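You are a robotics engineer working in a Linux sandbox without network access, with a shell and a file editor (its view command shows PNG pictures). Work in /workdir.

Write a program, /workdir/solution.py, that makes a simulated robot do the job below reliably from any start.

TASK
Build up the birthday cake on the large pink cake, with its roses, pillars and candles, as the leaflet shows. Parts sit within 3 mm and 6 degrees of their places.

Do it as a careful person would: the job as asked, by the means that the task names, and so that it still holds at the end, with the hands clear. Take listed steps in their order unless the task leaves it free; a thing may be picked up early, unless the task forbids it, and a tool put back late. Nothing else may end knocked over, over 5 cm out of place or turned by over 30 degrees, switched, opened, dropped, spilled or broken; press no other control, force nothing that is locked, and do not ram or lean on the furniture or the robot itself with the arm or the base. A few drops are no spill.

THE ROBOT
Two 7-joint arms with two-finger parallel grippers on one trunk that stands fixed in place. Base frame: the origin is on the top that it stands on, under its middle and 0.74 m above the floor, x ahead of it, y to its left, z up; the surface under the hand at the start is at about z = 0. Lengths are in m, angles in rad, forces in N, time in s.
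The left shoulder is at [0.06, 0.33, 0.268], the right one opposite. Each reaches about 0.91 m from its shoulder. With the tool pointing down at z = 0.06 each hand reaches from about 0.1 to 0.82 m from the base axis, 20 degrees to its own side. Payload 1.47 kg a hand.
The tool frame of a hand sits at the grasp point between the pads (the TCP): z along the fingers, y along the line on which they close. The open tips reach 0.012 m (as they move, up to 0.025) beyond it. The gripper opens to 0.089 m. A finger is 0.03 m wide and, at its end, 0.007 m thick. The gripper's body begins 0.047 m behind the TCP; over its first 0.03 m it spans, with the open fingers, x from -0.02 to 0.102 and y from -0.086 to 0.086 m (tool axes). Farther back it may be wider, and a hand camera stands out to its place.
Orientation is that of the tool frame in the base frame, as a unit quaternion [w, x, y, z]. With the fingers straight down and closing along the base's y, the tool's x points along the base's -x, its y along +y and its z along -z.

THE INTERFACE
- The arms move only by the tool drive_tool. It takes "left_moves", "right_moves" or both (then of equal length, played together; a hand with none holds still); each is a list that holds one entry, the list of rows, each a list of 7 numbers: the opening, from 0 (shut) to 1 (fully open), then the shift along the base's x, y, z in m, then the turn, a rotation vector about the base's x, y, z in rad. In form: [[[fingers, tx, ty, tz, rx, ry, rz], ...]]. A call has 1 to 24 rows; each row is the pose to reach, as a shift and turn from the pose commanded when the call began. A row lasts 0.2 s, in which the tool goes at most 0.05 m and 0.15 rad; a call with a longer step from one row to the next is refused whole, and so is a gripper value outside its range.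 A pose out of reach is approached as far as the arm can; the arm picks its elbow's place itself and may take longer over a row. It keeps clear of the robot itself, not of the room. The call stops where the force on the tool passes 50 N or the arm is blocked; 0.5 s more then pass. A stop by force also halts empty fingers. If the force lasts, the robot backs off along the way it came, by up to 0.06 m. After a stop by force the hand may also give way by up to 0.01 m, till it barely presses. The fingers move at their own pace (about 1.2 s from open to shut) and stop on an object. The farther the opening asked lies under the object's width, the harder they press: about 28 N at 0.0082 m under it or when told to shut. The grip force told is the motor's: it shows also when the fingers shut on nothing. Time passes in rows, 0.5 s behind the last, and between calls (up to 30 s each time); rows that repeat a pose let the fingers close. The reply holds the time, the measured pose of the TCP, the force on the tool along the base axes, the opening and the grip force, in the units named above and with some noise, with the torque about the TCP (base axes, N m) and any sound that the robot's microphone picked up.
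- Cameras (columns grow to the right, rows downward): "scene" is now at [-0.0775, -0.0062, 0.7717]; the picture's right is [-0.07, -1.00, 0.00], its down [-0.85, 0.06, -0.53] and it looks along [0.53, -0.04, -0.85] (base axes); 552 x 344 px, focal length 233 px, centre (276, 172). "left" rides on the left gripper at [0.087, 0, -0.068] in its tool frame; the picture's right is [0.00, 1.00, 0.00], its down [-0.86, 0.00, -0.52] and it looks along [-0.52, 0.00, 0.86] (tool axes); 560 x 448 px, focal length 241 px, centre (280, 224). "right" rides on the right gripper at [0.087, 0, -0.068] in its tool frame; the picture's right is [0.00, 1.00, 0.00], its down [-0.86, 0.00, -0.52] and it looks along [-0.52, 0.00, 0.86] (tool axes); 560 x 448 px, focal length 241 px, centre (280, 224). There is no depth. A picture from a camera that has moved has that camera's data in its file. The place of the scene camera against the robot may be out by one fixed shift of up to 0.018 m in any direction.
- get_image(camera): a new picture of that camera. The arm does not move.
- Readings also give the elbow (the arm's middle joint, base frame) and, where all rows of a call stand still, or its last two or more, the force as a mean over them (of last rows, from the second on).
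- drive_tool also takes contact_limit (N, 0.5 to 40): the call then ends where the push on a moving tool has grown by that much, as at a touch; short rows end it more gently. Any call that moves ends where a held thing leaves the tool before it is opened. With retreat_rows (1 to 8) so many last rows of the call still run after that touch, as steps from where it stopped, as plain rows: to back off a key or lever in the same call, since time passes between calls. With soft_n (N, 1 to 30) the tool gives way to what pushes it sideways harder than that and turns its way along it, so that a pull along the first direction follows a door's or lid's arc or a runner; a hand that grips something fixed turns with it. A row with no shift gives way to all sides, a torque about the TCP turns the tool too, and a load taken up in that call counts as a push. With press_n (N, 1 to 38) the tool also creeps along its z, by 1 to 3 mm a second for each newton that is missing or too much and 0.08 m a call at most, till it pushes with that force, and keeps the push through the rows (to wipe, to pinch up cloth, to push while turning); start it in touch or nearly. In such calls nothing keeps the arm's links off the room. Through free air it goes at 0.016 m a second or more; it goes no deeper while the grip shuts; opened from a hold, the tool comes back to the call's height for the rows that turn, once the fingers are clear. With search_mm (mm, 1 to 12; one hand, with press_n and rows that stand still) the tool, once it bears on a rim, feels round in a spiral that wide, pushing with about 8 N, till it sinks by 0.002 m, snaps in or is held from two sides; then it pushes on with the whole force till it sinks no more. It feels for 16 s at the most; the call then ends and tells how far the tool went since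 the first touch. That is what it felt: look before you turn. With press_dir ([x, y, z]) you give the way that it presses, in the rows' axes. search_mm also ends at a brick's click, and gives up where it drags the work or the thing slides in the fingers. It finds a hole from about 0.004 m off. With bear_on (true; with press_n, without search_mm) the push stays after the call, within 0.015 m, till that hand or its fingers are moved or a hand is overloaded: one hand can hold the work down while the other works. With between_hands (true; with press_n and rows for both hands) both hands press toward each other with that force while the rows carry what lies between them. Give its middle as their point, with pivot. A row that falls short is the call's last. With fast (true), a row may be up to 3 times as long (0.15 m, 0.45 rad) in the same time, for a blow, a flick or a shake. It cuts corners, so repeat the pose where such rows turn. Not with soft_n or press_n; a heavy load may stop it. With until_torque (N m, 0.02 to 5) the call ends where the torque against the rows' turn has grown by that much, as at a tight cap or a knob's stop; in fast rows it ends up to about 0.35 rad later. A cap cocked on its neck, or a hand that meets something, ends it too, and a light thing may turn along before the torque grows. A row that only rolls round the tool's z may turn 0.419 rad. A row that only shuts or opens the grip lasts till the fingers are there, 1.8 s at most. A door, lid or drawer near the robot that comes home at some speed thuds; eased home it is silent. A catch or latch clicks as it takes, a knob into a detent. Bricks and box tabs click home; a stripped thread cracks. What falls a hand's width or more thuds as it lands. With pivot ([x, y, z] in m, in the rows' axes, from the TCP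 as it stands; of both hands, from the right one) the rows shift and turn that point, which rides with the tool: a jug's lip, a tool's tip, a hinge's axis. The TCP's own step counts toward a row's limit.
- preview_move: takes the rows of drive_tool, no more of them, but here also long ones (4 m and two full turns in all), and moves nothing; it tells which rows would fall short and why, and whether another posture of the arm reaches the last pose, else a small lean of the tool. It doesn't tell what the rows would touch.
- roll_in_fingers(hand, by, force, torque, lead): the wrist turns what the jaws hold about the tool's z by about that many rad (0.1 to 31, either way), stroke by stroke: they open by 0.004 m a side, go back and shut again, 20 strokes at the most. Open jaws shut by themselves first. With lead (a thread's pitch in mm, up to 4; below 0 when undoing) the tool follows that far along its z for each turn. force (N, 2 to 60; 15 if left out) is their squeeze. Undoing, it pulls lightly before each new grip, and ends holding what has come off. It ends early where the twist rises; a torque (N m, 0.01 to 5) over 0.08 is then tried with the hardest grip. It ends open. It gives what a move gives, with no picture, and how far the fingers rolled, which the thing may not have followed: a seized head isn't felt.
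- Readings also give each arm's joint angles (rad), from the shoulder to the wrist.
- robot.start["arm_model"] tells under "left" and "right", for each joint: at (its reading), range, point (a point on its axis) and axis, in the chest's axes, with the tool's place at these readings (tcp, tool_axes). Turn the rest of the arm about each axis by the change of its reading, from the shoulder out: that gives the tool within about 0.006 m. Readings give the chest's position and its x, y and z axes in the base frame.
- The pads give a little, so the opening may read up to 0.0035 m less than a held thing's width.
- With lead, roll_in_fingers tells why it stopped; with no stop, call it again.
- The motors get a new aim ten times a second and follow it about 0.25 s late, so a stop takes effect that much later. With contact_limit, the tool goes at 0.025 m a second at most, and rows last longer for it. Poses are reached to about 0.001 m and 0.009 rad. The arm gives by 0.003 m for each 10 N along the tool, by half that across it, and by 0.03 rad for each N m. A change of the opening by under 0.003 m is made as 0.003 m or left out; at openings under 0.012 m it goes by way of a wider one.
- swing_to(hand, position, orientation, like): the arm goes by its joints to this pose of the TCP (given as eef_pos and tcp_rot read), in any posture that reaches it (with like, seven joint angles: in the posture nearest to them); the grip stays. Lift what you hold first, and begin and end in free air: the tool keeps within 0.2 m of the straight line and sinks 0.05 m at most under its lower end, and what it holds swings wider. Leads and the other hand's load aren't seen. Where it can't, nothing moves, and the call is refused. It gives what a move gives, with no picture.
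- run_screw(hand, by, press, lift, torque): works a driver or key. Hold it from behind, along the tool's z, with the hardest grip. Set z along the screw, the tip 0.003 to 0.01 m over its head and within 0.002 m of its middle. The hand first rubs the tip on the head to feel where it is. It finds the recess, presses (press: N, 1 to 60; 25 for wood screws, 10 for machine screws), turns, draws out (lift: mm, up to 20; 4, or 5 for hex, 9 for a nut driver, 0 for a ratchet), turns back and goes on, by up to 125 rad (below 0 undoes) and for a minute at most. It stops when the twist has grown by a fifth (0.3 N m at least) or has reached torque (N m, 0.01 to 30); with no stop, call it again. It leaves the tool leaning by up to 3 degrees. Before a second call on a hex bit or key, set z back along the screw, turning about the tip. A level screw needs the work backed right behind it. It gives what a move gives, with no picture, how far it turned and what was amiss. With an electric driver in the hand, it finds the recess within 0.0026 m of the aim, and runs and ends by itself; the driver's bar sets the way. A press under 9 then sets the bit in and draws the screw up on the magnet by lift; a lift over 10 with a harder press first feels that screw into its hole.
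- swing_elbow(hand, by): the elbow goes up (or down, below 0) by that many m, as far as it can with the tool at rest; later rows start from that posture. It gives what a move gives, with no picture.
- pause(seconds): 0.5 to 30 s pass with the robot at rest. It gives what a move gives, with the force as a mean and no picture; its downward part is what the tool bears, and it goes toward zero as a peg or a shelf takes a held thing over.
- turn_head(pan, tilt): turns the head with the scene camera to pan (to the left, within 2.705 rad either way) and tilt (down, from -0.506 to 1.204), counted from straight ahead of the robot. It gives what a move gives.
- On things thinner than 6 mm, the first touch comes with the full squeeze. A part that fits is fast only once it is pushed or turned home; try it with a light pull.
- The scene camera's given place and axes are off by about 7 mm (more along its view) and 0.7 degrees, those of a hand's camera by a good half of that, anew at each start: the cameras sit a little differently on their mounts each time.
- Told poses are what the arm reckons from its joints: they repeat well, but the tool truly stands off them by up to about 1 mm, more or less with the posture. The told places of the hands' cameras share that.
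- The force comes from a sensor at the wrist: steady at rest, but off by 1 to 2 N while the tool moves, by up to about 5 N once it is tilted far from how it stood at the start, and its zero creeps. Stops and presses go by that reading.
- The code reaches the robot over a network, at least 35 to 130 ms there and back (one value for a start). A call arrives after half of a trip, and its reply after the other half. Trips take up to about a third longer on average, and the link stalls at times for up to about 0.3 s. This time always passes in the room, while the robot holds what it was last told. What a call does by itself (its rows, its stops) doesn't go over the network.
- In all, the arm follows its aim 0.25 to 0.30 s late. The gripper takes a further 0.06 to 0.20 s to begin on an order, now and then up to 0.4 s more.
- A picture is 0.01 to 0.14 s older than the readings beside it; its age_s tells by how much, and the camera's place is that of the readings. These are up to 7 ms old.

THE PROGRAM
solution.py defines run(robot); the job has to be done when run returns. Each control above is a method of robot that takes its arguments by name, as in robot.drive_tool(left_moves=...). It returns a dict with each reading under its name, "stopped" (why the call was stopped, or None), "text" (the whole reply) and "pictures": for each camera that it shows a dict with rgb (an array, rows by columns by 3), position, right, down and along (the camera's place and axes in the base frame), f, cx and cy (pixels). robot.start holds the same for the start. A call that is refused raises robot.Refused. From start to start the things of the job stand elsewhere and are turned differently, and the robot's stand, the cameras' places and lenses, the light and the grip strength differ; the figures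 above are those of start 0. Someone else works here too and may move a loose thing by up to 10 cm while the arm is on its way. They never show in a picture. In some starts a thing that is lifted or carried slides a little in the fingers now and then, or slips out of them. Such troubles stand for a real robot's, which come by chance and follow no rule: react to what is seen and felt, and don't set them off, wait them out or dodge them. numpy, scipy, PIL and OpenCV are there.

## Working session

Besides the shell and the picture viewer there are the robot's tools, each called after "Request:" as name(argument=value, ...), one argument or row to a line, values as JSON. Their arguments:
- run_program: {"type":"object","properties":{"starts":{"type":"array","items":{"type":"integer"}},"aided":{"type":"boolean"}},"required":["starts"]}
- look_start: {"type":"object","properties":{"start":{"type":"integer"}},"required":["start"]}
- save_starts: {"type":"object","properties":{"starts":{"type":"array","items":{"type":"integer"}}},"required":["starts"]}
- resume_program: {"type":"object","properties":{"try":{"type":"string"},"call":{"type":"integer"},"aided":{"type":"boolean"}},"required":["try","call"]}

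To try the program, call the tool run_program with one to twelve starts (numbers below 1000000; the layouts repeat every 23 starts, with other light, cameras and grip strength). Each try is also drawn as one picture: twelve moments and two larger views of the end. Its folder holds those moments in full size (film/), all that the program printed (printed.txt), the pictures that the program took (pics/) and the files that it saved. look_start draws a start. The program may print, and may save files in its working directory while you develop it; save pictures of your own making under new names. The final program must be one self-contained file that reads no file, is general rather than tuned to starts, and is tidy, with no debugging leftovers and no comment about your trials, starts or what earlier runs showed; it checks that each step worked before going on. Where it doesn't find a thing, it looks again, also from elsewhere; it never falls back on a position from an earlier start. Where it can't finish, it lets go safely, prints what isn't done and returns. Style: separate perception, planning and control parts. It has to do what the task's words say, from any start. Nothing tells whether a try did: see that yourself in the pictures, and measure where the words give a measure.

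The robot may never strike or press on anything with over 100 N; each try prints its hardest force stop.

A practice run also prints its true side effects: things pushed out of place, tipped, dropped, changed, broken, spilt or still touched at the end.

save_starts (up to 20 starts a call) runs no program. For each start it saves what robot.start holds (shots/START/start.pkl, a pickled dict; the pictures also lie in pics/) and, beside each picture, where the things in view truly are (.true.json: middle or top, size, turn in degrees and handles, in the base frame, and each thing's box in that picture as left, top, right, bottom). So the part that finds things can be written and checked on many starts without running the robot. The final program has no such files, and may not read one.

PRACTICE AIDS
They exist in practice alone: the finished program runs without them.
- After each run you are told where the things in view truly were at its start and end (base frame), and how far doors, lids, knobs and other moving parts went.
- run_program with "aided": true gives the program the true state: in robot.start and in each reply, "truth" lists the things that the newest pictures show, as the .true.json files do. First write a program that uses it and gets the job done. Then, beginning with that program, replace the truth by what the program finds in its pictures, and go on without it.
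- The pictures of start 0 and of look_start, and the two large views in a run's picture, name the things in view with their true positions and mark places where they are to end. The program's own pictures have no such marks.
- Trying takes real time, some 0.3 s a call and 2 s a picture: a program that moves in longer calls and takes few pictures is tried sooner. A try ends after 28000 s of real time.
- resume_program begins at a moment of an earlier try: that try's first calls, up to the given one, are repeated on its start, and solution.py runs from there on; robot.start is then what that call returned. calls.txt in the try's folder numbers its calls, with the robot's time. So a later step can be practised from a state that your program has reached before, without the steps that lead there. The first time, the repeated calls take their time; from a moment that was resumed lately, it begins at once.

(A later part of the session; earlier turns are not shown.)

```bash
cd /workdir; cat src/a_*.py src/b_*.py src/c_*.py
```

```text
"""Builds the two-tier birthday cake that the leaflet shows.

The order is the leaflet's: roses, pillars, separator plate, small cake, holders, candles.
The file has five parts: geometry, models, perception, planning and control.
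Lengths are in metres and angles in radians. A pose is a 4 x 4 matrix in the base frame.
"""
import collections
import copy
import functools
import itertools

import cv2
import numpy as np
from scipy import ndimage, optimize
from scipy.spatial.transform import Rotation

# ======================================================================================
# Geometry
# ======================================================================================

MM = 0.001
UP = np.array([0.0, 0.0, 1.0])


def norm(vectors):
    return np.sqrt(np.einsum('...i,...i', vectors, vectors))


def unit(vectors):
    vectors = np.asarray(vectors, float)
    return vectors / np.maximum(norm(vectors), 1e-12)[..., None]


def wrap(angle, period=2 * np.pi):
    return (angle + period / 2) % period - period / 2


def direction(azimuth, elevation=0.0):
    azimuth, elevation = np.broadcast_arrays(azimuth, elevation)
    level = np.cos(elevation)
    return np.stack([level * np.cos(azimuth), level * np.sin(azimuth), np.sin(elevation)], -1)


def azimuth_of(vectors):
    return np.arctan2(vectors[..., 1], vectors[..., 0])


def angle_between(a, b):
    return np.arccos(np.clip(np.sum(unit(a) * unit(b), -1), -1, 1))


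def rotation(vectors):
    """Rotation matrices for rotation vectors of any batch shape."""
    vectors = np.array(vectors, float)
    return Rotation.from_rotvec(vectors.reshape(-1, 3)).as_matrix().reshape(vectors.shape + (3,))


def about(axis, angles):
    """Rotation matrices about the x, y or z axis (0, 1 or 2)."""
    angles = np.asarray(angles, float)
    i, j = (axis + 1) % 3, (axis + 2) % 3
    matrix = np.zeros(angles.shape + (3, 3))
    matrix[..., axis, axis] = 1
    matrix[..., i, i] = matrix[..., j, j] = np.cos(angles)
    matrix[..., j, i] = np.sin(angles)
    matrix[..., i, j] = -matrix[..., j, i]
    return matrix


def rotation_vector(matrix):
    return Rotation.from_matrix(matrix).as_rotvec()


def axes_along(z, x_hint=(0.8, 0.6, 1e-3)):
    """Axes with the given z, and x as near to the hint as it can be."""
    z = unit(z)
    y = unit(np.cross(z, x_hint))
    return np.stack(np.broadcast_arrays(np.cross(y, z), y, z), -1)


def frame(axes=np.eye(3), origin=(0.0, 0.0, 0.0)):
    axes, origin = np.asarray(axes, float), np.asarray(origin, float)
    pose = np.zeros(np.broadcast_shapes(axes.shape[:-2], origin.shape[:-1]) + (4, 4))
    pose[..., :3, :3], pose[..., :3, 3], pose[..., 3, 3] = axes, origin, 1
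    return pose


def inverse(pose):
    back = np.swapaxes(pose[..., :3, :3], -1, -2)
    return frame(back, -(back @ pose[..., :3, 3:])[..., 0])


def shifted(pose, shift):
    return frame(pose[..., :3, :3], pose[..., :3, 3] + shift)


def blend(start, goal, shares):
    """Poses at these shares of the straight way between two poses."""
    shares = np.asarray(shares, float)[..., None]
    axes = rotation(shares * rotation_vector(goal[:3, :3] @ start[:3, :3].T)) @ start[:3, :3]
    return frame(axes, start[:3, 3] + shares * (goal - start)[:3, 3])


def steps_between(start, goal, pace, turn):
    """How many steps, of the given length and turn at most, lead from one pose to another."""
    angle = norm(rotation_vector(goal[:3, :3] @ start[:3, :3].T))
    return int(np.ceil(max(norm((goal - start)[:3, 3]) / pace, angle / turn, 1)))


def transform(pose, points):
    """Points (m, 3) as placed by each of the poses (..., 4, 4)."""
    return points @ np.swapaxes(pose[..., :3, :3], -1, -2) + pose[..., None, :3, 3]


def grid(*axes):
    """Every combination of the given values, one to a row."""
    return np.stack(np.meshgrid(*axes, indexing='ij'), -1).reshape(-1, len(axes))


def slab(origin, rays, half):
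    """Where rays enter and leave the slab |x| <= half."""
    rays = np.where(np.abs(rays) < 1e-9, 1e-9, rays)
    a, b = (-half - origin) / rays, (half - origin) / rays
    return np.minimum(a, b), np.maximum(a, b)


class Solid:
    """A convex body round the origin of its pose; `reach` is the radius that bounds it."""

    def __init__(self, pose, reach):
        self.pose, self.reach = pose, reach
        self.axes, self.centre = pose[:3, :3], pose[:3, 3]

    def distance(self, points):
        """Signed distance from the surface."""
        excess = self.excess(*np.tensordot(self.axes, points - self.centre, (0, -1)))
        outside = np.sqrt(sum(np.maximum(part, 0) ** 2 for part in excess))
        return outside + np.minimum(functools.reduce(np.maximum, excess), 0)

    def hit(self, origin, rays):
        """How far along each ray the body is met; infinite for a miss."""
        enter, leave = self.span((origin - self.centre) @ self.axes, rays @ self.axes)
        return np.where((enter < leave) & (enter > 0), enter, np.inf)


class Ball(Solid):
    def __init__(self, centre, radius):
        super().__init__(frame(origin=centre), radius)

    def excess(self, x, y, z):
        return [np.sqrt(x * x + y * y + z * z) - self.reach]

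    def span(self, origin, rays):
        middle = -(rays @ origin)
        half = np.sqrt(np.maximum(middle ** 2 - origin @ origin + self.reach ** 2, 0))
        return middle - half, middle + half


class Box(Solid):
    def __init__(self, pose, half):
        self.half = np.array(half, float)
        super().__init__(pose, norm(self.half))

    @classmethod
    def between(cls, a, b, half_x, half_y):
        """A bar from a to b whose first axis lies along x as far as it can."""
        a, b = np.array(a, float), np.array(b, float)
        pose = frame(axes_along(b - a, (1, 0, 0)), (a + b) / 2)
        return cls(pose, (half_x, half_y, norm(b - a) / 2 + min(half_x, half_y)))

    def moved(self, pose):
        return Box(pose @ self.pose, self.half)

    def excess(self, *local):
        return [np.abs(value) - half for value, half in zip(local, self.half)]

    def span(self, origin, rays):
        enter, leave = slab(origin, rays, self.half)
        return enter.max(-1), leave.min(-1)

    def balls(self):
        """Overlapping balls (x, y, z, radius) that fill the box but for its edges."""
        radius = self.half.min()
        spans = self.half - radius
        centres = grid(*(np.linspace(-s, s, 1 + int(np.ceil(1.25 * s / radius - 0.05))) for s in spans))
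        return np.c_[transform(self.pose, centres), np.full(len(centres), radius)]


class Cylinder(Solid):
    def __init__(self, start, axis, length, radius):
        self.half, self.radius = length / 2, radius
        super().__init__(frame(axes_along(axis), start + unit(axis) * self.half), np.hypot(self.half, radius))

    def excess(self, x, y, z):
        return [np.sqrt(x * x + y * y) - self.radius, np.abs(z) - self.half]

    def span(self, origin, rays):
        square = np.maximum(norm(rays[..., :2]) ** 2, 1e-12)
        middle = -(rays[..., :2] @ origin[:2]) / square
        half = np.sqrt(np.maximum(middle ** 2 - (origin[:2] @ origin[:2] - self.radius ** 2) / square, 0))
        enter, leave = slab(origin[2], rays[..., 2], self.half)
        return np.maximum(enter, middle - half), np.minimum(leave, middle + half)


# ======================================================================================
# Models: the robot
# ======================================================================================

HANDS = ('left', 'right')
OTHER = {'left': 'right', 'right': 'left'}
WIDEST = 89 * MM
PAD_HALF_WIDTH, PAD_LENGTH = 15 * MM, 38 * MM
MOUNT = frame(np.array([[0, 1, 0], [-0.8558, 0, -0.5173], [-0.5173, 0, 0.8558]]).T, (0.087, 0, -0.068))
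HEAD_POST = [Cylinder(np.zeros(3), UP, 0.2, 0.06), Box(frame(origin=(0.02, 0, 0.13)), (0.09, 0.035, 0.07)),
             Cylinder(np.array([-0.05, 0, 0.15]), UP, 0.75, 0.075)]


def finger_reach(opening):
    """How far the finger tips stand beyond the tool's origin; they swing on 55 mm links."""
    sideways = 35.5 * MM - (WIDEST - opening) / 2
    return np.sqrt((55 * MM) ** 2 - sideways ** 2) - 30 * MM


def hand_boxes(opening):
    """The hand in the tool frame, as two lists of boxes: the fingers and the rest."""
    gap, tip = opening / 2 / MM, finger_reach(opening) / MM
    knuckle = np.array([46, -44]) + np.array([32, -21]) * opening / WIDEST

    def block(centre, half, axes=np.eye(3)):
        return Box(frame(axes, np.array(centre) * MM), np.array(half) * MM)

    def link(side, a, b, half_x, half_y):
        ends = [np.array([0, side * y, z]) * MM for y, z in (a, b)]
        return Box.between(*ends, half_x * MM, half_y * MM)

    fingers, rest = [], []
    for side in (-1, 1):
        fingers += [block((0, side * (gap + 3.5), tip - 19), (15, 3.5, 19)),
                    block((0, side * (gap + 8.5), tip - 27), (9, 4.5, 18))]
        rest += [link(side, (gap + 10, tip - 47), (20, -68), 15, 7),
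                 link(side, (gap + 13, tip - 45), knuckle, 9, 9),
                 link(side, knuckle, (35, -85), 9, 9),
                 block((0, side * 47, -165), (10, 10, 10))]
    rest += [block((4.5, 0, -66), (27, 51, 19)), block((0, 0, -112), (37, 50, 37)),
             block((-44, 0, -100), (14, 17, 20)), block((0, 0, -225), (40, 40, 78)),
             block((95, 0, -82), (16, 16, 16), MOUNT[:3, :3]),
             Box.between(np.array([85, 0, -92]) * MM, np.array([38, 0, -124]) * MM, 7 * MM, 7 * MM)]
    return fingers, rest


@functools.lru_cache(64)
def hand_balls(opening):
    """The hand as balls (x, y, z, radius) in the tool frame; all but the fingers get some slack."""
    fingers, rest = hand_boxes(opening)
    corners = grid([-14 * MM, 14 * MM], np.outer([-1, 1], opening / 2 + np.array([1, 6]) * MM).ravel(),
                   [finger_reach(opening) - 1 * MM], [1 * MM])
    return np.vstack([corners] + [box.balls() for box in fingers] + [box.balls() + [0, 0, 0, 3 * MM] for box in rest])


class Arm:
    """Kinematics of one arm, from the model in the start reading."""

    LIMIT_MARGIN = np.array([0.3, 0.15, 0.3, 0.15, 0.35, 0.12, 0.4])
    COLUMN = [(0, 0.11), (0.08, 0.07), (0.14, 0.07), (0.2, 0.07), (0.26, 0.075)]
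    UPPER_ARM = [(0, 82), (0.17, 82), (0.35, 82), (0.35, 40), (0.35, 0), (0.6, 0), (0.85, 0)]
    BALL_RADII = np.array([56, 56, 56, 56, 56, 65, 72, 100, 85, 70, 62, 62, 70, 58, 58, 58]) * MM

    def __init__(self, start, hand):
        model = start['arm_model'][hand]
        chest = frame(np.array(start['chest axes']).T, start['chest position'])
        self.low, self.high = np.array(model['range']).T
        self.points = transform(chest, np.array(model['point']))
        self.axes = unit(np.array(model['axis']) @ chest[:3, :3].T)
        tool_axes = rotation(rotation_vector(np.array(model['tool_axes']).T))
        self.tool = chest @ frame(tool_axes, model['tcp'])
        self.tool, self.points, self.axes = (x[0] for x in self.forward(-np.array([model['at']])))
        self.shoulder = self.points[1]
        self.column = np.array([[*(self.shoulder - UP * drop), radius] for drop, radius in self.COLUMN])
        self.signs = np.sign(self.axes[range(7), [2, 1, 2, 1, 2, 1, 2]])

    def forward(self, joints):
        """Tool poses, and a point on and the direction of each joint's axis, for joints (n, 7)."""
        turns = rotation(joints[:, :, None] * self.axes)
        axes, shift = np.tile(np.eye(3), (len(joints), 1, 1)), np.zeros((len(joints), 3))
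        points, directions = [], []
        for j in range(7):
            points.append(axes @ self.points[j] + shift)
            directions.append(axes @ self.axes[j])
            axes = axes @ turns[:, j]
            shift = points[-1] - axes @ self.points[j]
        return frame(axes, shift) @ self.tool, np.stack(points, 1), np.stack(directions, 1)

    def postures(self, poses):
        """Elbow-up joints (..., 2, 7) for both wrist branches, and whether each is usable."""
        upper, fore, wrist = np.diff(self.points[[1, 3, 4, 6]], axis=0)
        motion = (poses @ inverse(self.tool))[..., None, :, :]
        turned = motion[..., :3, :3]
        flange = turned @ self.points[6] + motion[..., :3, 3] - self.shoulder
        branch = np.array([1.0, -1.0])
        centre = (flange - turned[..., 2] * wrist[2]) * np.ones((2, 1))
        for _ in range(9):
            span, swivel = norm(centre), azimuth_of(centre)
            slope = np.arctan2(norm(centre[..., :2]), centre[..., 2])
            spread = (upper @ upper - fore @ fore) / span
            cosines = (span + spread) / 2 / norm(upper), (span - spread) / 2 / norm(fore)
            lean = slope - np.arccos(np.clip(cosines[0], -1, 1)) - np.arctan2(upper[0], upper[2])
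            bend = slope + np.arccos(np.clip(cosines[1], -1, 1)) - np.arctan2(fore[0], fore[2])
            forearm = about(2, swivel) @ about(1, bend)
            rest = np.swapaxes(forearm, -1, -2) @ turned
            twist = np.arctan2(branch * rest[..., 1, 2], branch * rest[..., 0, 2])
            nod = branch * np.arccos(np.clip(rest[..., 2, 2], -1, 1))
            previous, centre = centre, flange - forearm @ about(2, twist) @ about(1, nod) @ wrist
        roll = np.arctan2(branch * rest[..., 2, 1], -branch * rest[..., 2, 0])
        joints = np.stack([swivel, lean, 0 * lean, bend - lean, twist, nod, roll], -1) * self.signs
        usable = (norm(centre - previous) < 2 * MM) & (np.maximum(*np.abs(cosines)) < 0.992)
        within = (joints > self.low + self.LIMIT_MARGIN) & (joints < self.high - self.LIMIT_MARGIN)
        return joints, usable & within.all(-1)

    def balls(self, joints, hand):
        """Centres (n, m, 3) and radii (m) of balls that cover the arm and the hand's balls."""
        tools, points, axes = self.forward(joints)
        shoulder, upper_end, elbow, wrist, flange = (points[:, j] for j in (1, 2, 3, 4, 6))
        along = axes[:, 4] * np.sign(np.sum(axes[:, 4] * (wrist - elbow), -1))[:, None]
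        inward = -np.sign(self.shoulder[1]) * self.signs[1] * axes[:, 1]
        centres = [shoulder + (upper_end - shoulder) * share + inward * aside * MM for share, aside in self.UPPER_ARM]
        centres += [elbow] + [wrist - along * back for back in (0.33, 0.26, 0.19, 0.12, 0.05)]
        centres += [wrist - axes[:, 5] * 0.04, wrist + axes[:, 5] * 0.04, (2 * wrist + flange) / 3]
        centres = np.concatenate([np.stack(centres, 1), transform(tools, hand[:, :3])], 1)
        return centres, np.r_[self.BALL_RADII, hand[:, 3]]

    def solids(self, joints, tool, opening):
        """The arm and its hand as solids, to tell what they hide."""
        centres, radii = self.balls(joints[None], np.zeros((0, 4)))
        balls = np.vstack([self.column, np.c_[centres[0], radii]])
        return [Ball(ball[:3], ball[3]) for ball in balls] + [box.moved(tool) for box in sum(hand_boxes(opening), [])]


# ======================================================================================
# Models: the things of the job
# ======================================================================================

class Shape:
    """A body of revolution. Its frame lies in the middle of its top, with z down its axis.

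    The profile lists (depth, radius, colour of the surface that follows), and the holes in
    its top are (x, y, radius), all in millimetres. A part is pinched at one of the depths in
    `grips`, and its lowest end goes into its seat by the length `entry`; `feet` may stand out below the body.
    """

    def __init__(self, name, profile, holes=(), grips=(), entry=0, feet=0):
        self.name, self.grips, self.entry, self.feet = name, np.array(grips) * MM, entry * MM, feet * MM
        self.depths, self.radii = np.array([row[:2] for row in profile], float).T * MM
        self.colours = [row[2] for row in profile]
        self.length, self.radius = self.depths[-1], self.radii.max()
        levels = np.linspace(0, self.length, 100)
        self.middle = np.average(levels, weights=self.radius_at(levels) ** 2)
        holes = np.array(holes, float).reshape(-1, 3) * MM
        self.holes, self.bores = holes * [1, 1, 0], holes[:, 2]

    def radius_at(self, depths):
        return np.interp(depths, self.depths, self.radii, 0, 0)

    def balls(self, pose):
        """Balls (x, y, z, radius) that roughly fill the body at a pose."""
        found = []
        for start, end, radius, _ in self.sections():
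            size = min(radius, 9 * MM)
            across = np.linspace(size - radius, radius - size, int(np.ceil(radius / size * 1.5 - 0.5)))
            centres = grid(across, across, np.linspace(start, end, 2 + int((end - start) / size)))
            centres = centres[norm(centres[:, :2]) < radius - size / 2]
            found.append(np.c_[transform(pose, centres), np.full(len(centres), size)])
        return np.vstack(found)

    def sections(self):
        """Cylinders (from, to, radius, colour) that cover the body."""
        found = []
        for i in np.flatnonzero(np.diff(self.depths) > 0):
            start, end, radius = self.depths[i], self.depths[i + 1], self.radii[i:i + 2].max()
            if found and abs(found[-1][2] - radius) < 1.3 * MM:
                start, radius = found[-1][0], max(radius, found.pop()[2])
            found.append((start, end, radius, self.colours[i]))
        return found


def rose(colour):
    head = [(0, 2.5), (1, 5), (3.2, 7.7), (6.6, 11), (14, 11), (17, 8.2)]
    stem = [(17, 2.9), (34, 2.9), (37, 1.7)]
    return Shape(colour + ' rose', [(*row, colour) for row in head] + [(*row, 'white') for row in stem],
                 grips=[10, 29], entry=20)


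def plain(colour, *profile):
    return [(*row, colour) for row in profile]


def ring_of_holes(count, radius, first, bore):
    return [(*(radius * direction(np.radians(first + 360 * i / count)))[:2], bore) for i in range(count)]


ROSES = {colour: rose(colour) for colour in ('red', 'yellow')}
PILLAR = Shape('pillar', plain('white', (0, 11.3), (5, 11.3), (12, 8.6), (45, 8.6), (46, 11.3), (50, 11.3),
                               (50, 4.8), (66, 4.8), (72, 1.8)), grips=[3, 22, 33, 48, 61], entry=22)
HOLDER = Shape('holder', plain('gold', (0, 8.3), (14.5, 7.7), (15, 3), (31, 3), (33, 2)), grips=[7, 26], entry=18)
CANDLE = Shape('candle', plain('blue', (0, 2.5), (4, 4.5), (55, 4.5), (57, 3.5)), grips=[14, 24], entry=12)
PLATE = Shape('plate', plain('white', (0, 3), (3, 6), (25, 6), (25, 55.5), (30, 55.5)), grips=[9, 14], entry=9, feet=9)
FOOT = Shape('foot', plain('white', (0, 5), (5, 4.6), (9, 2.5)))
BIG_CAKE = Shape('large cake', plain('pink', (0, 97), (73, 97)) + plain('gold', (73, 115), (77, 115)),
                 ring_of_holes(6, 75, 0, 3.7) + ring_of_holes(4, 40, 45, 5.6))
SMALL_CAKE = Shape('small cake', plain('white', (0, 53), (51, 53)) + plain('gold', (51, 72), (55, 72)),
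                   ring_of_holes(4, 30, 45, 3.7), entry=25)

# The grey board, seen from below. Its racks are (x of each hole, y, height above the table, bore).
MAT_HALF = np.array([0.42, 0.15, 0.005])
MAT_TOP = 2 * MAT_HALF[2]
RACKS = [(range(-375, -264, 55), 110, 32, 3.7), (range(-375, -264, 55), 50, 32, 3.7),
         (range(-365, -199, 55), -110, 34, 5.6), (range(170, 306, 45), 55, 30, 3.7),
         (range(215, 366, 50), 115, 22, 5.0)]
BOARD = Shape('board', plain('grey', (0, 1), (32, 1)), [(x, y, bore) for xs, y, _, bore in RACKS[:4] for x in xs])
STAND_PLACE, STAND_RADIUS, STAND_TOP = np.array([0.29, -0.06, 0]), 36 * MM, 38 * MM

# The leaflet: a sheet on a stand. It leans back by the first angle, or by the second if it lies on its back.
SHEET_HALF = np.array([0, 0.21, 0.1485])
SHEET_LEANS = np.radians([26.8, 50.7])

FEET = BIG_CAKE.holes[6:] + UP * PLATE.length
PLATFORMS = ('board', BIG_CAKE.name, PLATE.name, SMALL_CAKE.name)


def upright(origin, yaw=0.0):
    """The pose of a shape that stands with its top at the origin."""
    return frame(about(2, yaw) @ about(0, np.pi), origin)


class Obstacle:
    """Anything that the arms keep clear of."""

    def __init__(self, name, solids, colour=None):
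        self.name, self.colour = name, colour
        self.fill(solids)

    def solids_of(self, *colours):
        return self.solids if self.colour in colours else []

    def fill(self, solids):
        self.solids = solids
        self.centre = np.mean([solid.centre for solid in solids], 0)
        self.reach = max(norm(solid.centre - self.centre) + solid.reach for solid in solids)
        self.summit = max(99 - solid.distance(solid.centre * [1, 1, 0] + 99 * UP) for solid in solids)

    def distance(self, points):
        return np.min([solid.distance(points) for solid in self.solids], 0)


class Thing(Obstacle):
    """A thing of the job, with its shape and its pose."""

    def __init__(self, shape, pose):
        self.name, self.shape = shape.name, shape
        self.place(pose)

    def place(self, pose):
        self.pose, self.top, self.axis = pose, pose[:3, 3], pose[:3, 2]
        self.middle = self.point(self.shape.middle)
        self.fill([Cylinder(self.point(a), self.axis, b - a, r) for a, b, r, _ in self.shape.sections()])

    def point(self, depth):
        return self.top + self.axis * depth

    def solids_of(self, *colours):
        return [solid for solid, section in zip(self.solids, self.shape.sections()) if section[3] in colours]

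    def holes(self):
        return transform(self.pose, self.shape.holes)


class Seat:
    """The place of a part: its top lies `height` above the top of the host, over one of its holes or its middle."""

    def __init__(self, shape, host, hole, height):
        self.shape, self.host, self.hole, self.part = shape, host, hole, None
        self.place = frame(origin=(0 if hole is None else host.shape.holes[hole]) - UP * height * MM)

    @property
    def pose(self):
        return self.host.pose @ self.place

    def shift(self, shift):
        self.place = inverse(self.host.pose) @ shifted(self.pose, shift)

    @property
    def mouth(self):
        """Where the part's lowest end goes in."""
        return self.pose[:3, 3] - UP * (self.shape.length + self.shape.feet - self.shape.entry)


def seats_of(cake, small):
    """The seats of all parts, in the leaflet's steps."""
    return [[Seat(ROSES[('red', 'yellow')[hole % 2]], cake, hole, 17) for hole in range(6)],
            [Seat(PILLAR, cake, hole, 50) for hole in range(6, 10)],
            [Seat(PLATE, cake, None, 80)],
            [Seat(SMALL_CAKE, cake, None, 110)],
            [Seat(HOLDER, small, hole, 15) for hole in range(4)],
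            [Seat(CANDLE, small, hole, 60) for hole in range(4)]]


def board_at(pose):
    """The board with its racks and the small cake's stand."""
    table = BOARD.length
    blocks = [((0, 0, table - MAT_HALF[2]), MAT_HALF)]
    for xs, y, height, _ in RACKS:
        blocks.append((np.array([np.mean(xs), y, table / MM - height / 2]) * MM,
                       np.array([np.ptp(xs) / 2 + 18, 14.5, height / 2]) * MM))
    foot = transform(pose, STAND_PLACE[None])[0] * [1, 1, 0]
    solids = [Box(pose @ frame(origin=centre), half) for centre, half in blocks]
    return Obstacle('board', solids + [Cylinder(foot, UP, STAND_TOP, STAND_RADIUS)])


def leaflet_at(sheet):
    """The leaflet with the stand behind it; the sheet's pose lies in its middle, with x the way it faces."""
    ridge = transform(sheet, SHEET_HALF[None] * [0, 0, 1])[0]
    back = -unit(sheet[:3, 0] * [1, 1, 0])
    heel = ridge * [1, 1, 0] + back * 0.06
    rear = frame(axes_along(ridge - heel, back), (ridge + heel) / 2)
    return Obstacle('leaflet', [Box(sheet @ frame(origin=(-3 * MM, 0, 0)), SHEET_HALF + 4 * MM),
                                Box(rear @ frame(origin=(-0.03, 0, -0.02)), (0.03, 0.17, ridge[2] / 2 - 0.02)),
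                                Box(frame(axes_along(UP, back), heel - back * 0.09), (0.095, 0.21, 6 * MM))], 'white')


def level_under(points, platforms):
    """The height of the highest platform over or under each point; the table is at 0."""
    level = np.zeros(points.shape[:-1])
    for solid in platforms:
        within = solid.distance(points * [1, 1, 0] + solid.centre * UP) < 0
        level = np.maximum(level, within * (solid.centre[2] + np.ravel(solid.half)[-1]))
    return level


UNSEEN = Obstacle('not yet seen', [Box(frame(origin=(0.73, 0, 0)), (0.5, 1.2, 0.27)),
                                   Box(frame(origin=(0.25, 0, 0)), (0.12, 0.22, 0.27))])


class World:
    """What is known to stand on the table."""

    ROOM = 30 * MM

    def __init__(self):
        self.items = [Obstacle('head post', HEAD_POST), UNSEEN]

    def add(self, item):
        self.items.append(item)
        return item

    def things(self):
        return [item for item in self.items if isinstance(item, Thing)]

    def solids(self, ignore=()):
        return [solid for item in self.items if item not in ignore for solid in item.solids]

    def platforms(self, spot, radius):
        """The level-topped solids near a spot on which a part could rest; the mat comes first."""
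        large = [solid for item in self.items if item.name in PLATFORMS for solid in item.solids]
        return large[:1] + [solid for solid in large[1:] if solid.distance(spot) < radius]

    def clearance(self, centres, radii, ignore=()):
        """The least gap, up to ROOM, between each set of balls (n, m, 3) and the world."""
        points, radii = centres.reshape(-1, 3), np.broadcast_to(radii, centres.shape[:2]).ravel()
        gaps = np.minimum(points[:, 2] - np.minimum(radii, 0.06), self.ROOM)
        bottoms = points[:, 2] - radii - self.ROOM
        for item in self.items:
            if item in ignore:
                continue
            low = np.flatnonzero(bottoms < item.summit)
            near = low[norm(points[low] - item.centre) < item.reach + self.ROOM + radii[low]]
            if len(near):
                gaps[near] = np.minimum(gaps[near], item.distance(points[near]) - radii[near])
        return gaps.reshape(centres.shape[:2]).min(1)
```

```bash
cd /workdir; cat src/d_*.py src/e_*.py src/f_*.py
```

```text
# ======================================================================================
# Perception: pictures
# ======================================================================================

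def ramp(values, start, end):
    """0 at `start`, 1 at `end`, and linear between them."""
    return np.clip((values - start) / (end - start), 0, 1)


def sample(image, pixels, outside=0.0):
    """The image, read between its pixels at the given (column, row) places."""
    flat = np.asarray(pixels, np.float32).reshape(-1, 2)
    count, width = len(flat), 1024
    flat = np.pad(flat, ((0, -count % width), (0, 0))).reshape(-1, width, 2)
    values = cv2.remap(image, flat, None, cv2.INTER_LINEAR, borderValue=(outside,) * 4)
    return values.reshape((-1,) + image.shape[2:])[:count].reshape(pixels.shape[:-1] + image.shape[2:])


def tints_of(rgb):
    """An image of log brightness, and of red and blue against green as log ratios."""
    logs = np.log(cv2.GaussianBlur(rgb.astype(np.float32), (0, 0), 0.6) + 4)
    return np.dstack([logs[..., 1], logs[..., 0] - logs[..., 1], logs[..., 2] - logs[..., 1]])


class View:
    """One picture with the pose of its camera: x to the right, y down and z along the view."""

    def __init__(self, picture, hand=None):
        self.hand, self.rgb, self.robot = hand, np.asarray(picture['rgb']), []
        self.tints, self.focal = tints_of(self.rgb), float(picture['f'])
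        self.middle = np.array([picture['cx'], picture['cy']]) - 0.5
        self.size = np.array(self.rgb.shape[1::-1])
        axes = np.array([picture[key] for key in ('right', 'down', 'along')], float).T
        self.pose = frame(rotation(rotation_vector(axes)), picture['position'])

    @property
    def eye(self):
        return self.pose[:3, 3]

    def project(self, points):
        """Pixels (column, row) of points; those behind the camera fall far outside."""
        local = (points - self.eye) @ self.pose[:3, :3]
        ahead = local[..., 2:]
        return np.where(ahead > 0.01, self.middle + self.focal * local[..., :2] / np.maximum(ahead, 0.01), -1e4)

    def rays(self, pixels):
        flat = (pixels - self.middle) / self.focal
        return unit(np.concatenate([flat, np.ones_like(flat[..., :1])], -1) @ self.pose[:3, :3].T)

    def on_level(self, pixels, height):
        rays = self.rays(pixels)
        return self.eye + rays * ((height - self.eye[2]) / np.minimum(rays[..., 2], -1e-3))[..., None]

    def shows(self, pixels, margin=0):
        return ((pixels >= margin) & (pixels <= self.size - 1 - margin)).all(-1)

    def depth_of(self, solids):
        """How far each pixel sees before it meets one of the solids, erring on the near side."""
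        columns, rows = (np.arange(0.5, size, 2) for size in self.size)
        rays = self.rays(np.stack(np.meshgrid(columns, rows), -1))
        depth = np.full(rays.shape[:2], 9.0, np.float32)
        for solid in solids:
            local = (solid.centre - self.eye) @ self.pose[:3, :3]
            if local[2] + solid.reach < 0.02:
                continue
            ahead = np.maximum(local[2] + np.array([-1, 1]) * solid.reach, 0.01)[:, None, None]
            corners = self.middle + self.focal * (local[:2] + np.array([[-1], [1]]) * solid.reach) / ahead
            low, high = (np.clip(end / 2, 0, 1e4).astype(int) for end in (corners.min((0, 1)), corners.max((0, 1)) + 3))
            window = np.s_[low[1]:high[1], low[0]:high[0]]
            depth[window] = np.minimum(depth[window], solid.hit(self.eye, rays[window]))
        return cv2.resize(cv2.erode(depth, np.ones((3, 3))), tuple(self.size), interpolation=cv2.INTER_NEAREST)

    def past(self, solids=(), slack=0.0):
        """The same view, knowing that the robot and these solids hide what lies over `slack` behind them."""
        other = copy.copy(self)
        other.screen = self.depth_of([*self.robot, *solids]) + slack
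        return other

    def moved(self, shift):
        other = copy.copy(self)
        other.pose = shifted(self.pose, shift)
        return other

    def blind_to(self, solids):
        """The same view, with nothing seen in front of these solids either."""
        other = copy.copy(self)
        other.screen = np.where(self.depth_of(solids) < np.minimum(self.screen + 0.03, 5), 0, self.screen) if solids else self.screen
        return other

    def sees(self, points, slack=3 * MM):
        """Whether points lie in the picture with nothing known before them."""
        pixels = self.project(points)
        column, row = np.moveaxis(np.clip(np.round(pixels), 0, self.size - 1).astype(int), -1, 0)
        return self.shows(pixels, 2) & (self.screen[row, column] > norm(points - self.eye) - slack)


def likeness(colour, tints):
    """How much tints (..., 3) look like a named colour, from 0 to 1."""
    light, red, blue = np.moveaxis(tints, -1, 0)
    return {
        'red': lambda: ramp(red, 0.55, 0.9) * ramp(blue, -0.7, -0.3),
        'yellow': lambda: ramp(blue, -0.65, -1.05) * ramp(red, 0.6, 0.42),
        'gold': lambda: ramp(red + blue, -0.25, -0.42) * ramp(blue, -0.3, -0.5),
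        'blue': lambda: ramp(blue - red, 0.17, 0.4),
        'white': lambda: ramp(blue, -0.33, -0.22) * ramp(red + blue, 0.1, 0) * ramp(light + 2 * (red - blue), 4.8, 5.3),
        'pink': lambda: ramp(red, 0.04, 0.1) * ramp(blue, -0.13, -0.05) * ramp(light, 4.4, 4.8),
        'grey': lambda: ramp(red - blue, 0.16, 0.06) * ramp(red, 0.09, 0.04) * ramp(np.abs(light - 4.3), 1.2, 0.8),
        'ivory': lambda: (ramp(light + 6 * (red - blue), 4.6, 5.2) * ramp(red - blue + 0.15 * light, 1.28, 1.15)
                          * ramp(light, 3.6, 4.1) * ramp(red + blue, 0.25, 0.12)),
        'pale': lambda: ramp(light, 3.7, 4.1) * ramp(red, 0.75, 0.5) * ramp(blue, -0.6, -0.35) * ramp(blue - red, 0.12, 0.04),
        'wood': lambda: ramp(red - blue, 0.3, 0.45) * ramp(red, 0.06, 0.14) * ramp(blue, -0.15, -0.25),
    }[colour]()


def contrast(tints, others, half=0.35):
    """How clearly two colours differ, from 0 to 1; a difference of `half` gives 0.5."""
    difference = norm((tints - others) * np.array([1, 2, 2], np.float32))
    return difference / (difference + half)


def pooled(views, images, points, doubt=0.3):
    """The mean of the images at the points, over the views that see them; unseen points get 0."""
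    total, count = 0, doubt
    for view, image in zip(views, images):
        seen = view.sees(points)
        total, count = total + seen * sample(image, view.project(points)), count + seen
    return total / count


def search(score, start, spread, random, rounds=12, count=80):
    """Climbs to a peak of a score that takes many rows of values at once; returns the values and their score."""
    middle, scatter, weights = np.array(start, float), np.diag(spread), np.log(count // 5 + 0.5) - np.log1p(range(count // 5))
    weights /= weights.sum()
    for _ in range(rounds):
        steps = random.normal(size=(count // 2, len(middle))) @ scatter.T
        steps = np.vstack([steps, -steps])
        best = steps[np.argsort(-score(middle + steps))[:len(weights)]]
        middle = middle + weights @ best
        scatter = np.linalg.cholesky(0.25 * scatter @ scatter.T + 0.75 * (best.T * weights) @ best)
    return middle, score(middle[None])[0]


# ======================================================================================
# Perception: the table's layout
# ======================================================================================

def find_mat(view):
    """The pose of the grey rectangle that has wood all round it, and how well it fits (0 to 1)."""
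    picture = np.dstack([likeness(colour, view.tints) for colour in ('grey', 'wood')])
    step = 5 * MM
    across = np.arange(-0.85, 0.85, step)
    inner = np.round(2 * MAT_HALF[1::-1] / step).astype(int)
    best = (0.0, None)
    for yaw in np.radians(np.arange(0, 180, 1.5)):
        cells = transform(frame(about(2, yaw), (0.45, 0, MAT_TOP)), grid(across, across, [0]))
        pixels = view.project(cells.reshape(len(across), -1, 3))
        colours = sample(picture, pixels)
        inside = cv2.boxFilter(colours, -1, tuple(inner), normalize=False) / inner.prod()
        around = cv2.boxFilter(colours, -1, tuple(inner + 16), normalize=False) / inner.prod() - inside
        score = (inside - around) @ [1, -1] * ramp(around[..., 1], 0.05, 0.15)
        score *= np.hypot(across, across[:, None]) < 0.4
        if score.max() > best[0]:
            best = (score.max(), frame(about(2, yaw), cells[score.argmax()]))
    return best[1], best[0]


def find_board(views, mat):
    """The board's pose from the holes in its racks, given roughly where the mat lies; and the fit."""
    turns = np.radians(np.arange(-5, 5.1, 0.2))
    rough = upright(mat[:3, 3] + UP * (BOARD.length - MAT_TOP), azimuth_of(mat[:3, 0]))
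    return match_holes(views, BOARD, rough, 0.06, np.r_[turns, turns + np.pi])


def colour_cast(views, board):
    """How far a camera's tints are off, judged by the grey mat in its views."""
    points = transform(board, grid(np.linspace(-0.4, 0.4, 40), np.linspace(-0.13, 0.13, 13), [BOARD.length - MAT_TOP]))
    tints = np.vstack([sample(view.tints, view.project(points[view.sees(points)])) for view in views])
    warmth = tints[:, 1] - tints[:, 2]
    return (np.median(tints[warmth < np.median(warmth)], 0) - [0, -0.06, 0.01]) * [0, 1, 1]


def find_leaflet(views, board, random):
    """The pose of the pale sheet that stands beside the board, and how well it fits (0 to 1)."""
    border = np.array([(0, a, b) for a, b in grid(*[np.linspace(-1, 1, 7)] * 2) if max(abs(a), abs(b)) == 1])
    face = SHEET_HALF * grid([0], *[np.linspace(-0.75, 0.75, 4)] * 2)

    def sheet(values, lean):
        return frame(about(2, values[..., 2]) @ about(1, -lean), values * [1, 1, 0]) @ frame(origin=SHEET_HALF * UP)

    def score(values, lean, band):
        sheets = sheet(values, lean)
        points = transform(sheets, np.vstack([face, border * (SHEET_HALF - band), border * (SHEET_HALF + band)]))
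        total, count = 0, 1.5
        for view in views:
            in_front = np.sum(unit(view.eye - sheets[:, :3, 3]) * sheets[:, :3, 0], -1) > 0.25
            seen = (view.sees(points) * in_front[:, None])[:, :-len(border)]
            inside, inner, outer = np.split(sample(view.tints, view.project(points)), [len(face), -len(border)], 1)
            edge = likeness('white', inner) * contrast(inner, outer) * (1 - likeness('white', outer))
            total, count = total + seen * np.hstack([likeness('white', inside) - 0.2, 2 * edge - 0.2]), count + seen
        return (total / count).mean(1)

    tries = grid(np.arange(0, 1, 0.05), np.arange(-0.9, 0.9, 0.05), np.radians(np.arange(0, 360, 15)))
    local = transform(inverse(board), tries * [1, 1, 0])
    tries = tries[(np.abs(local[:, :2]) > MAT_HALF[:2] - 0.03).any(1) & (norm(local) < 0.8)]
    found = []
    for lean in SHEET_LEANS:
        for values in tries[np.argsort(-score(tries, lean, 0.04))[:5]]:
            for band in (0.025, 0.01, 0.004):
                values, fit = search(functools.partial(score, lean=lean, band=band), values,
                                     band * np.array([1, 1, 5]), random, 5, 40)
            found.append((sheet(values, lean), fit))
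    return max(found, key=lambda entry: entry[1])


# ======================================================================================
# Perception: the cakes, their holes, and where the cameras sit on the hands
# ======================================================================================

def circle(count):
    return direction(np.linspace(0, 2 * np.pi, count, endpoint=False))


def find_pink_disc(views, area):
    """The middle of the large cake's top to within a centimetre, or None; `area` is the mat's pose."""
    step = 5 * MM
    along, across = np.arange(-0.55, 0.55, step), np.arange(-0.3, 0.3, step)
    cells = transform(area, grid(along, across, [BIG_CAKE.length])).reshape(len(along), -1, 3)
    pink = pooled(views, [likeness('pink', view.tints) for view in views], cells)
    disc = cv2.getStructuringElement(cv2.MORPH_ELLIPSE, (int(2 * BIG_CAKE.radii[0] / step),) * 2)
    score = cv2.filter2D(pink, -1, disc / disc.sum(), borderType=cv2.BORDER_CONSTANT)
    return cells.reshape(-1, 3)[score.argmax()] if score.max() > 0.3 else None


def dark_spots(view, pose, half):
    """A map, a millimetre to the cell, of small dark spots in the plane of a cake's top."""
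    across = np.arange(-half, half + 1) * MM
    cells = transform(pose, grid(across, across, [0])).reshape(len(across), -1, 3)
    green = sample(view.rgb[..., 1].astype(np.float32), view.project(cells))
    spot = cv2.GaussianBlur(green, (0, 0), 1.8)
    around = cv2.morphologyEx(spot, cv2.MORPH_CLOSE, cv2.getStructuringElement(cv2.MORPH_ELLIPSE, (17, 17)))
    seen = cv2.erode(view.sees(cells).astype(np.uint8), np.ones((7, 7)))
    return cv2.GaussianBlur(np.minimum(1 - spot / (around + 1), 0.5) * seen, (0, 0), 1.2)


def match_holes(views, shape, pose, span, turns):
    """The pose within `span` and the turns at which the shape's holes best lie on dark spots, and the fit."""
    reach, radius = int(span / MM), int(norm(shape.holes).max() / MM) + 3
    half, size = reach + radius, 2 * reach + 1
    spots = np.mean([dark_spots(view, pose, half) for view in views], 0)
    best = (-1.0, pose)
    for turn in turns:
        corners = np.round(shape.holes[:, :2] @ about(2, turn)[:2, :2].T / MM).astype(int) + radius
        score = np.mean([spots[i:i + size, j:j + size] for i, j in corners], 0)
        if score.max() > best[0]:
            shift = (np.array(np.unravel_index(score.argmax(), score.shape)) - reach) * MM
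            best = (score.max(), pose @ frame(about(2, turn), (*shift, 0)))
    return best[1], best[0]


def spot_holes(view, shape, pose, span=2.5 * MM):
    """Where each hole's rim truly shows near its expected place (n, 3), and whether it shows clearly."""
    shifts = grid(*[np.linspace(-span, span, 21)] * 2, [0])
    rim = circle(24)
    green = view.rgb[..., 1].astype(np.float32)
    places, clear = [], []
    for hole, bore in zip(shape.holes, shape.bores):
        width = max(0.6 * MM, 0.7 * norm(view.eye - pose[:3, 3]) / view.focal)
        rings = transform(pose, hole + shifts[:, None] + np.array([bore - width, bore + width])[:, None, None, None] * rim)
        inner, outer = sample(green, view.project(rings))
        score = np.sqrt(np.clip(1 - inner / (outer + 1), 0, 0.6)).mean(1)
        weight = np.maximum(score - 0.85 * score.max(), 0) + 1e-9
        shift = weight @ shifts / weight.sum()
        places.append(transform(pose, (hole + shift)[None])[0])
        seen = view.sees(rings[1, score.argmax()]).mean()
        clear.append(score.max() > 0.38 and seen > 0.85 and np.abs(shift).max() < 0.85 * span)
    return np.array(places), np.array(clear)


def first_hole_is_red(views, pose):
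    """Whether the red rings lie round the large cake's even holes, and the yellow ones round the odd."""
    rings = transform(pose, BIG_CAKE.holes[:6, None] + 7.3 * MM * circle(20))
    blue = pooled(views, [view.tints[..., 2] for view in views], rings).mean(1)
    return blue[::2].sum() > blue[1::2].sum()


def nudge(values):
    """A small motion from a shift and a rotation vector."""
    return frame(rotation(values[3:]), values[:3])


def calibrate(views, top):
    """Finds the large cake's pose and both cameras' mounts together, from the holes seen in the views.

    Returns the pose, the mounts and the share of the sightings that agree with them.
    """
    start, fit = max((match_holes([view], BIG_CAKE, upright(top), 25 * MM, np.radians(np.arange(0, 180, 1.5)))
                      for view in views), key=lambda found: found[1])
    sightings = []
    for view in views:
        pose, fit = match_holes([view], BIG_CAKE, start, 25 * MM, np.radians(np.arange(-3, 3.1, 0.75)))
        places, clear = spot_holes(view, BIG_CAKE, pose)
        if clear.sum() >= 5:
            sightings.append((view, BIG_CAKE.holes[clear], view.rays(view.project(places[clear])) @ view.pose[:3, :3]))

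    def unpack(values):
        mounts = {hand: MOUNT @ nudge(values[6 * i:6 * i + 6]) for i, hand in enumerate(HANDS)}
        return start @ frame(about(2, values[15]), values[12:15]), mounts

    def errors(values):
        pose, mounts = unpack(values)
        found = [values[:12] / np.tile([3 * MM] * 3 + [0.012] * 3, 2), values[14:15] / (0.3 * MM)]
        for view, holes, rays in sightings:
            local = transform(inverse(view.tool @ mounts[view.hand]) @ pose, holes)
            found.append((local - rays * norm(local)[:, None]).ravel() / (0.7 * MM))
        return np.concatenate(found)

    fitted = optimize.least_squares(errors, np.zeros(16), loss='soft_l1', x_scale=1e-3)
    agreeing = norm(fitted.fun[13:].reshape(-1, 3)) < 2.5
    counts = [sum(view.hand == hand for view, _, _ in sightings) for hand in HANDS]
    return *unpack(fitted.x), agreeing.mean() if min(counts) >= 3 else 0.0
```

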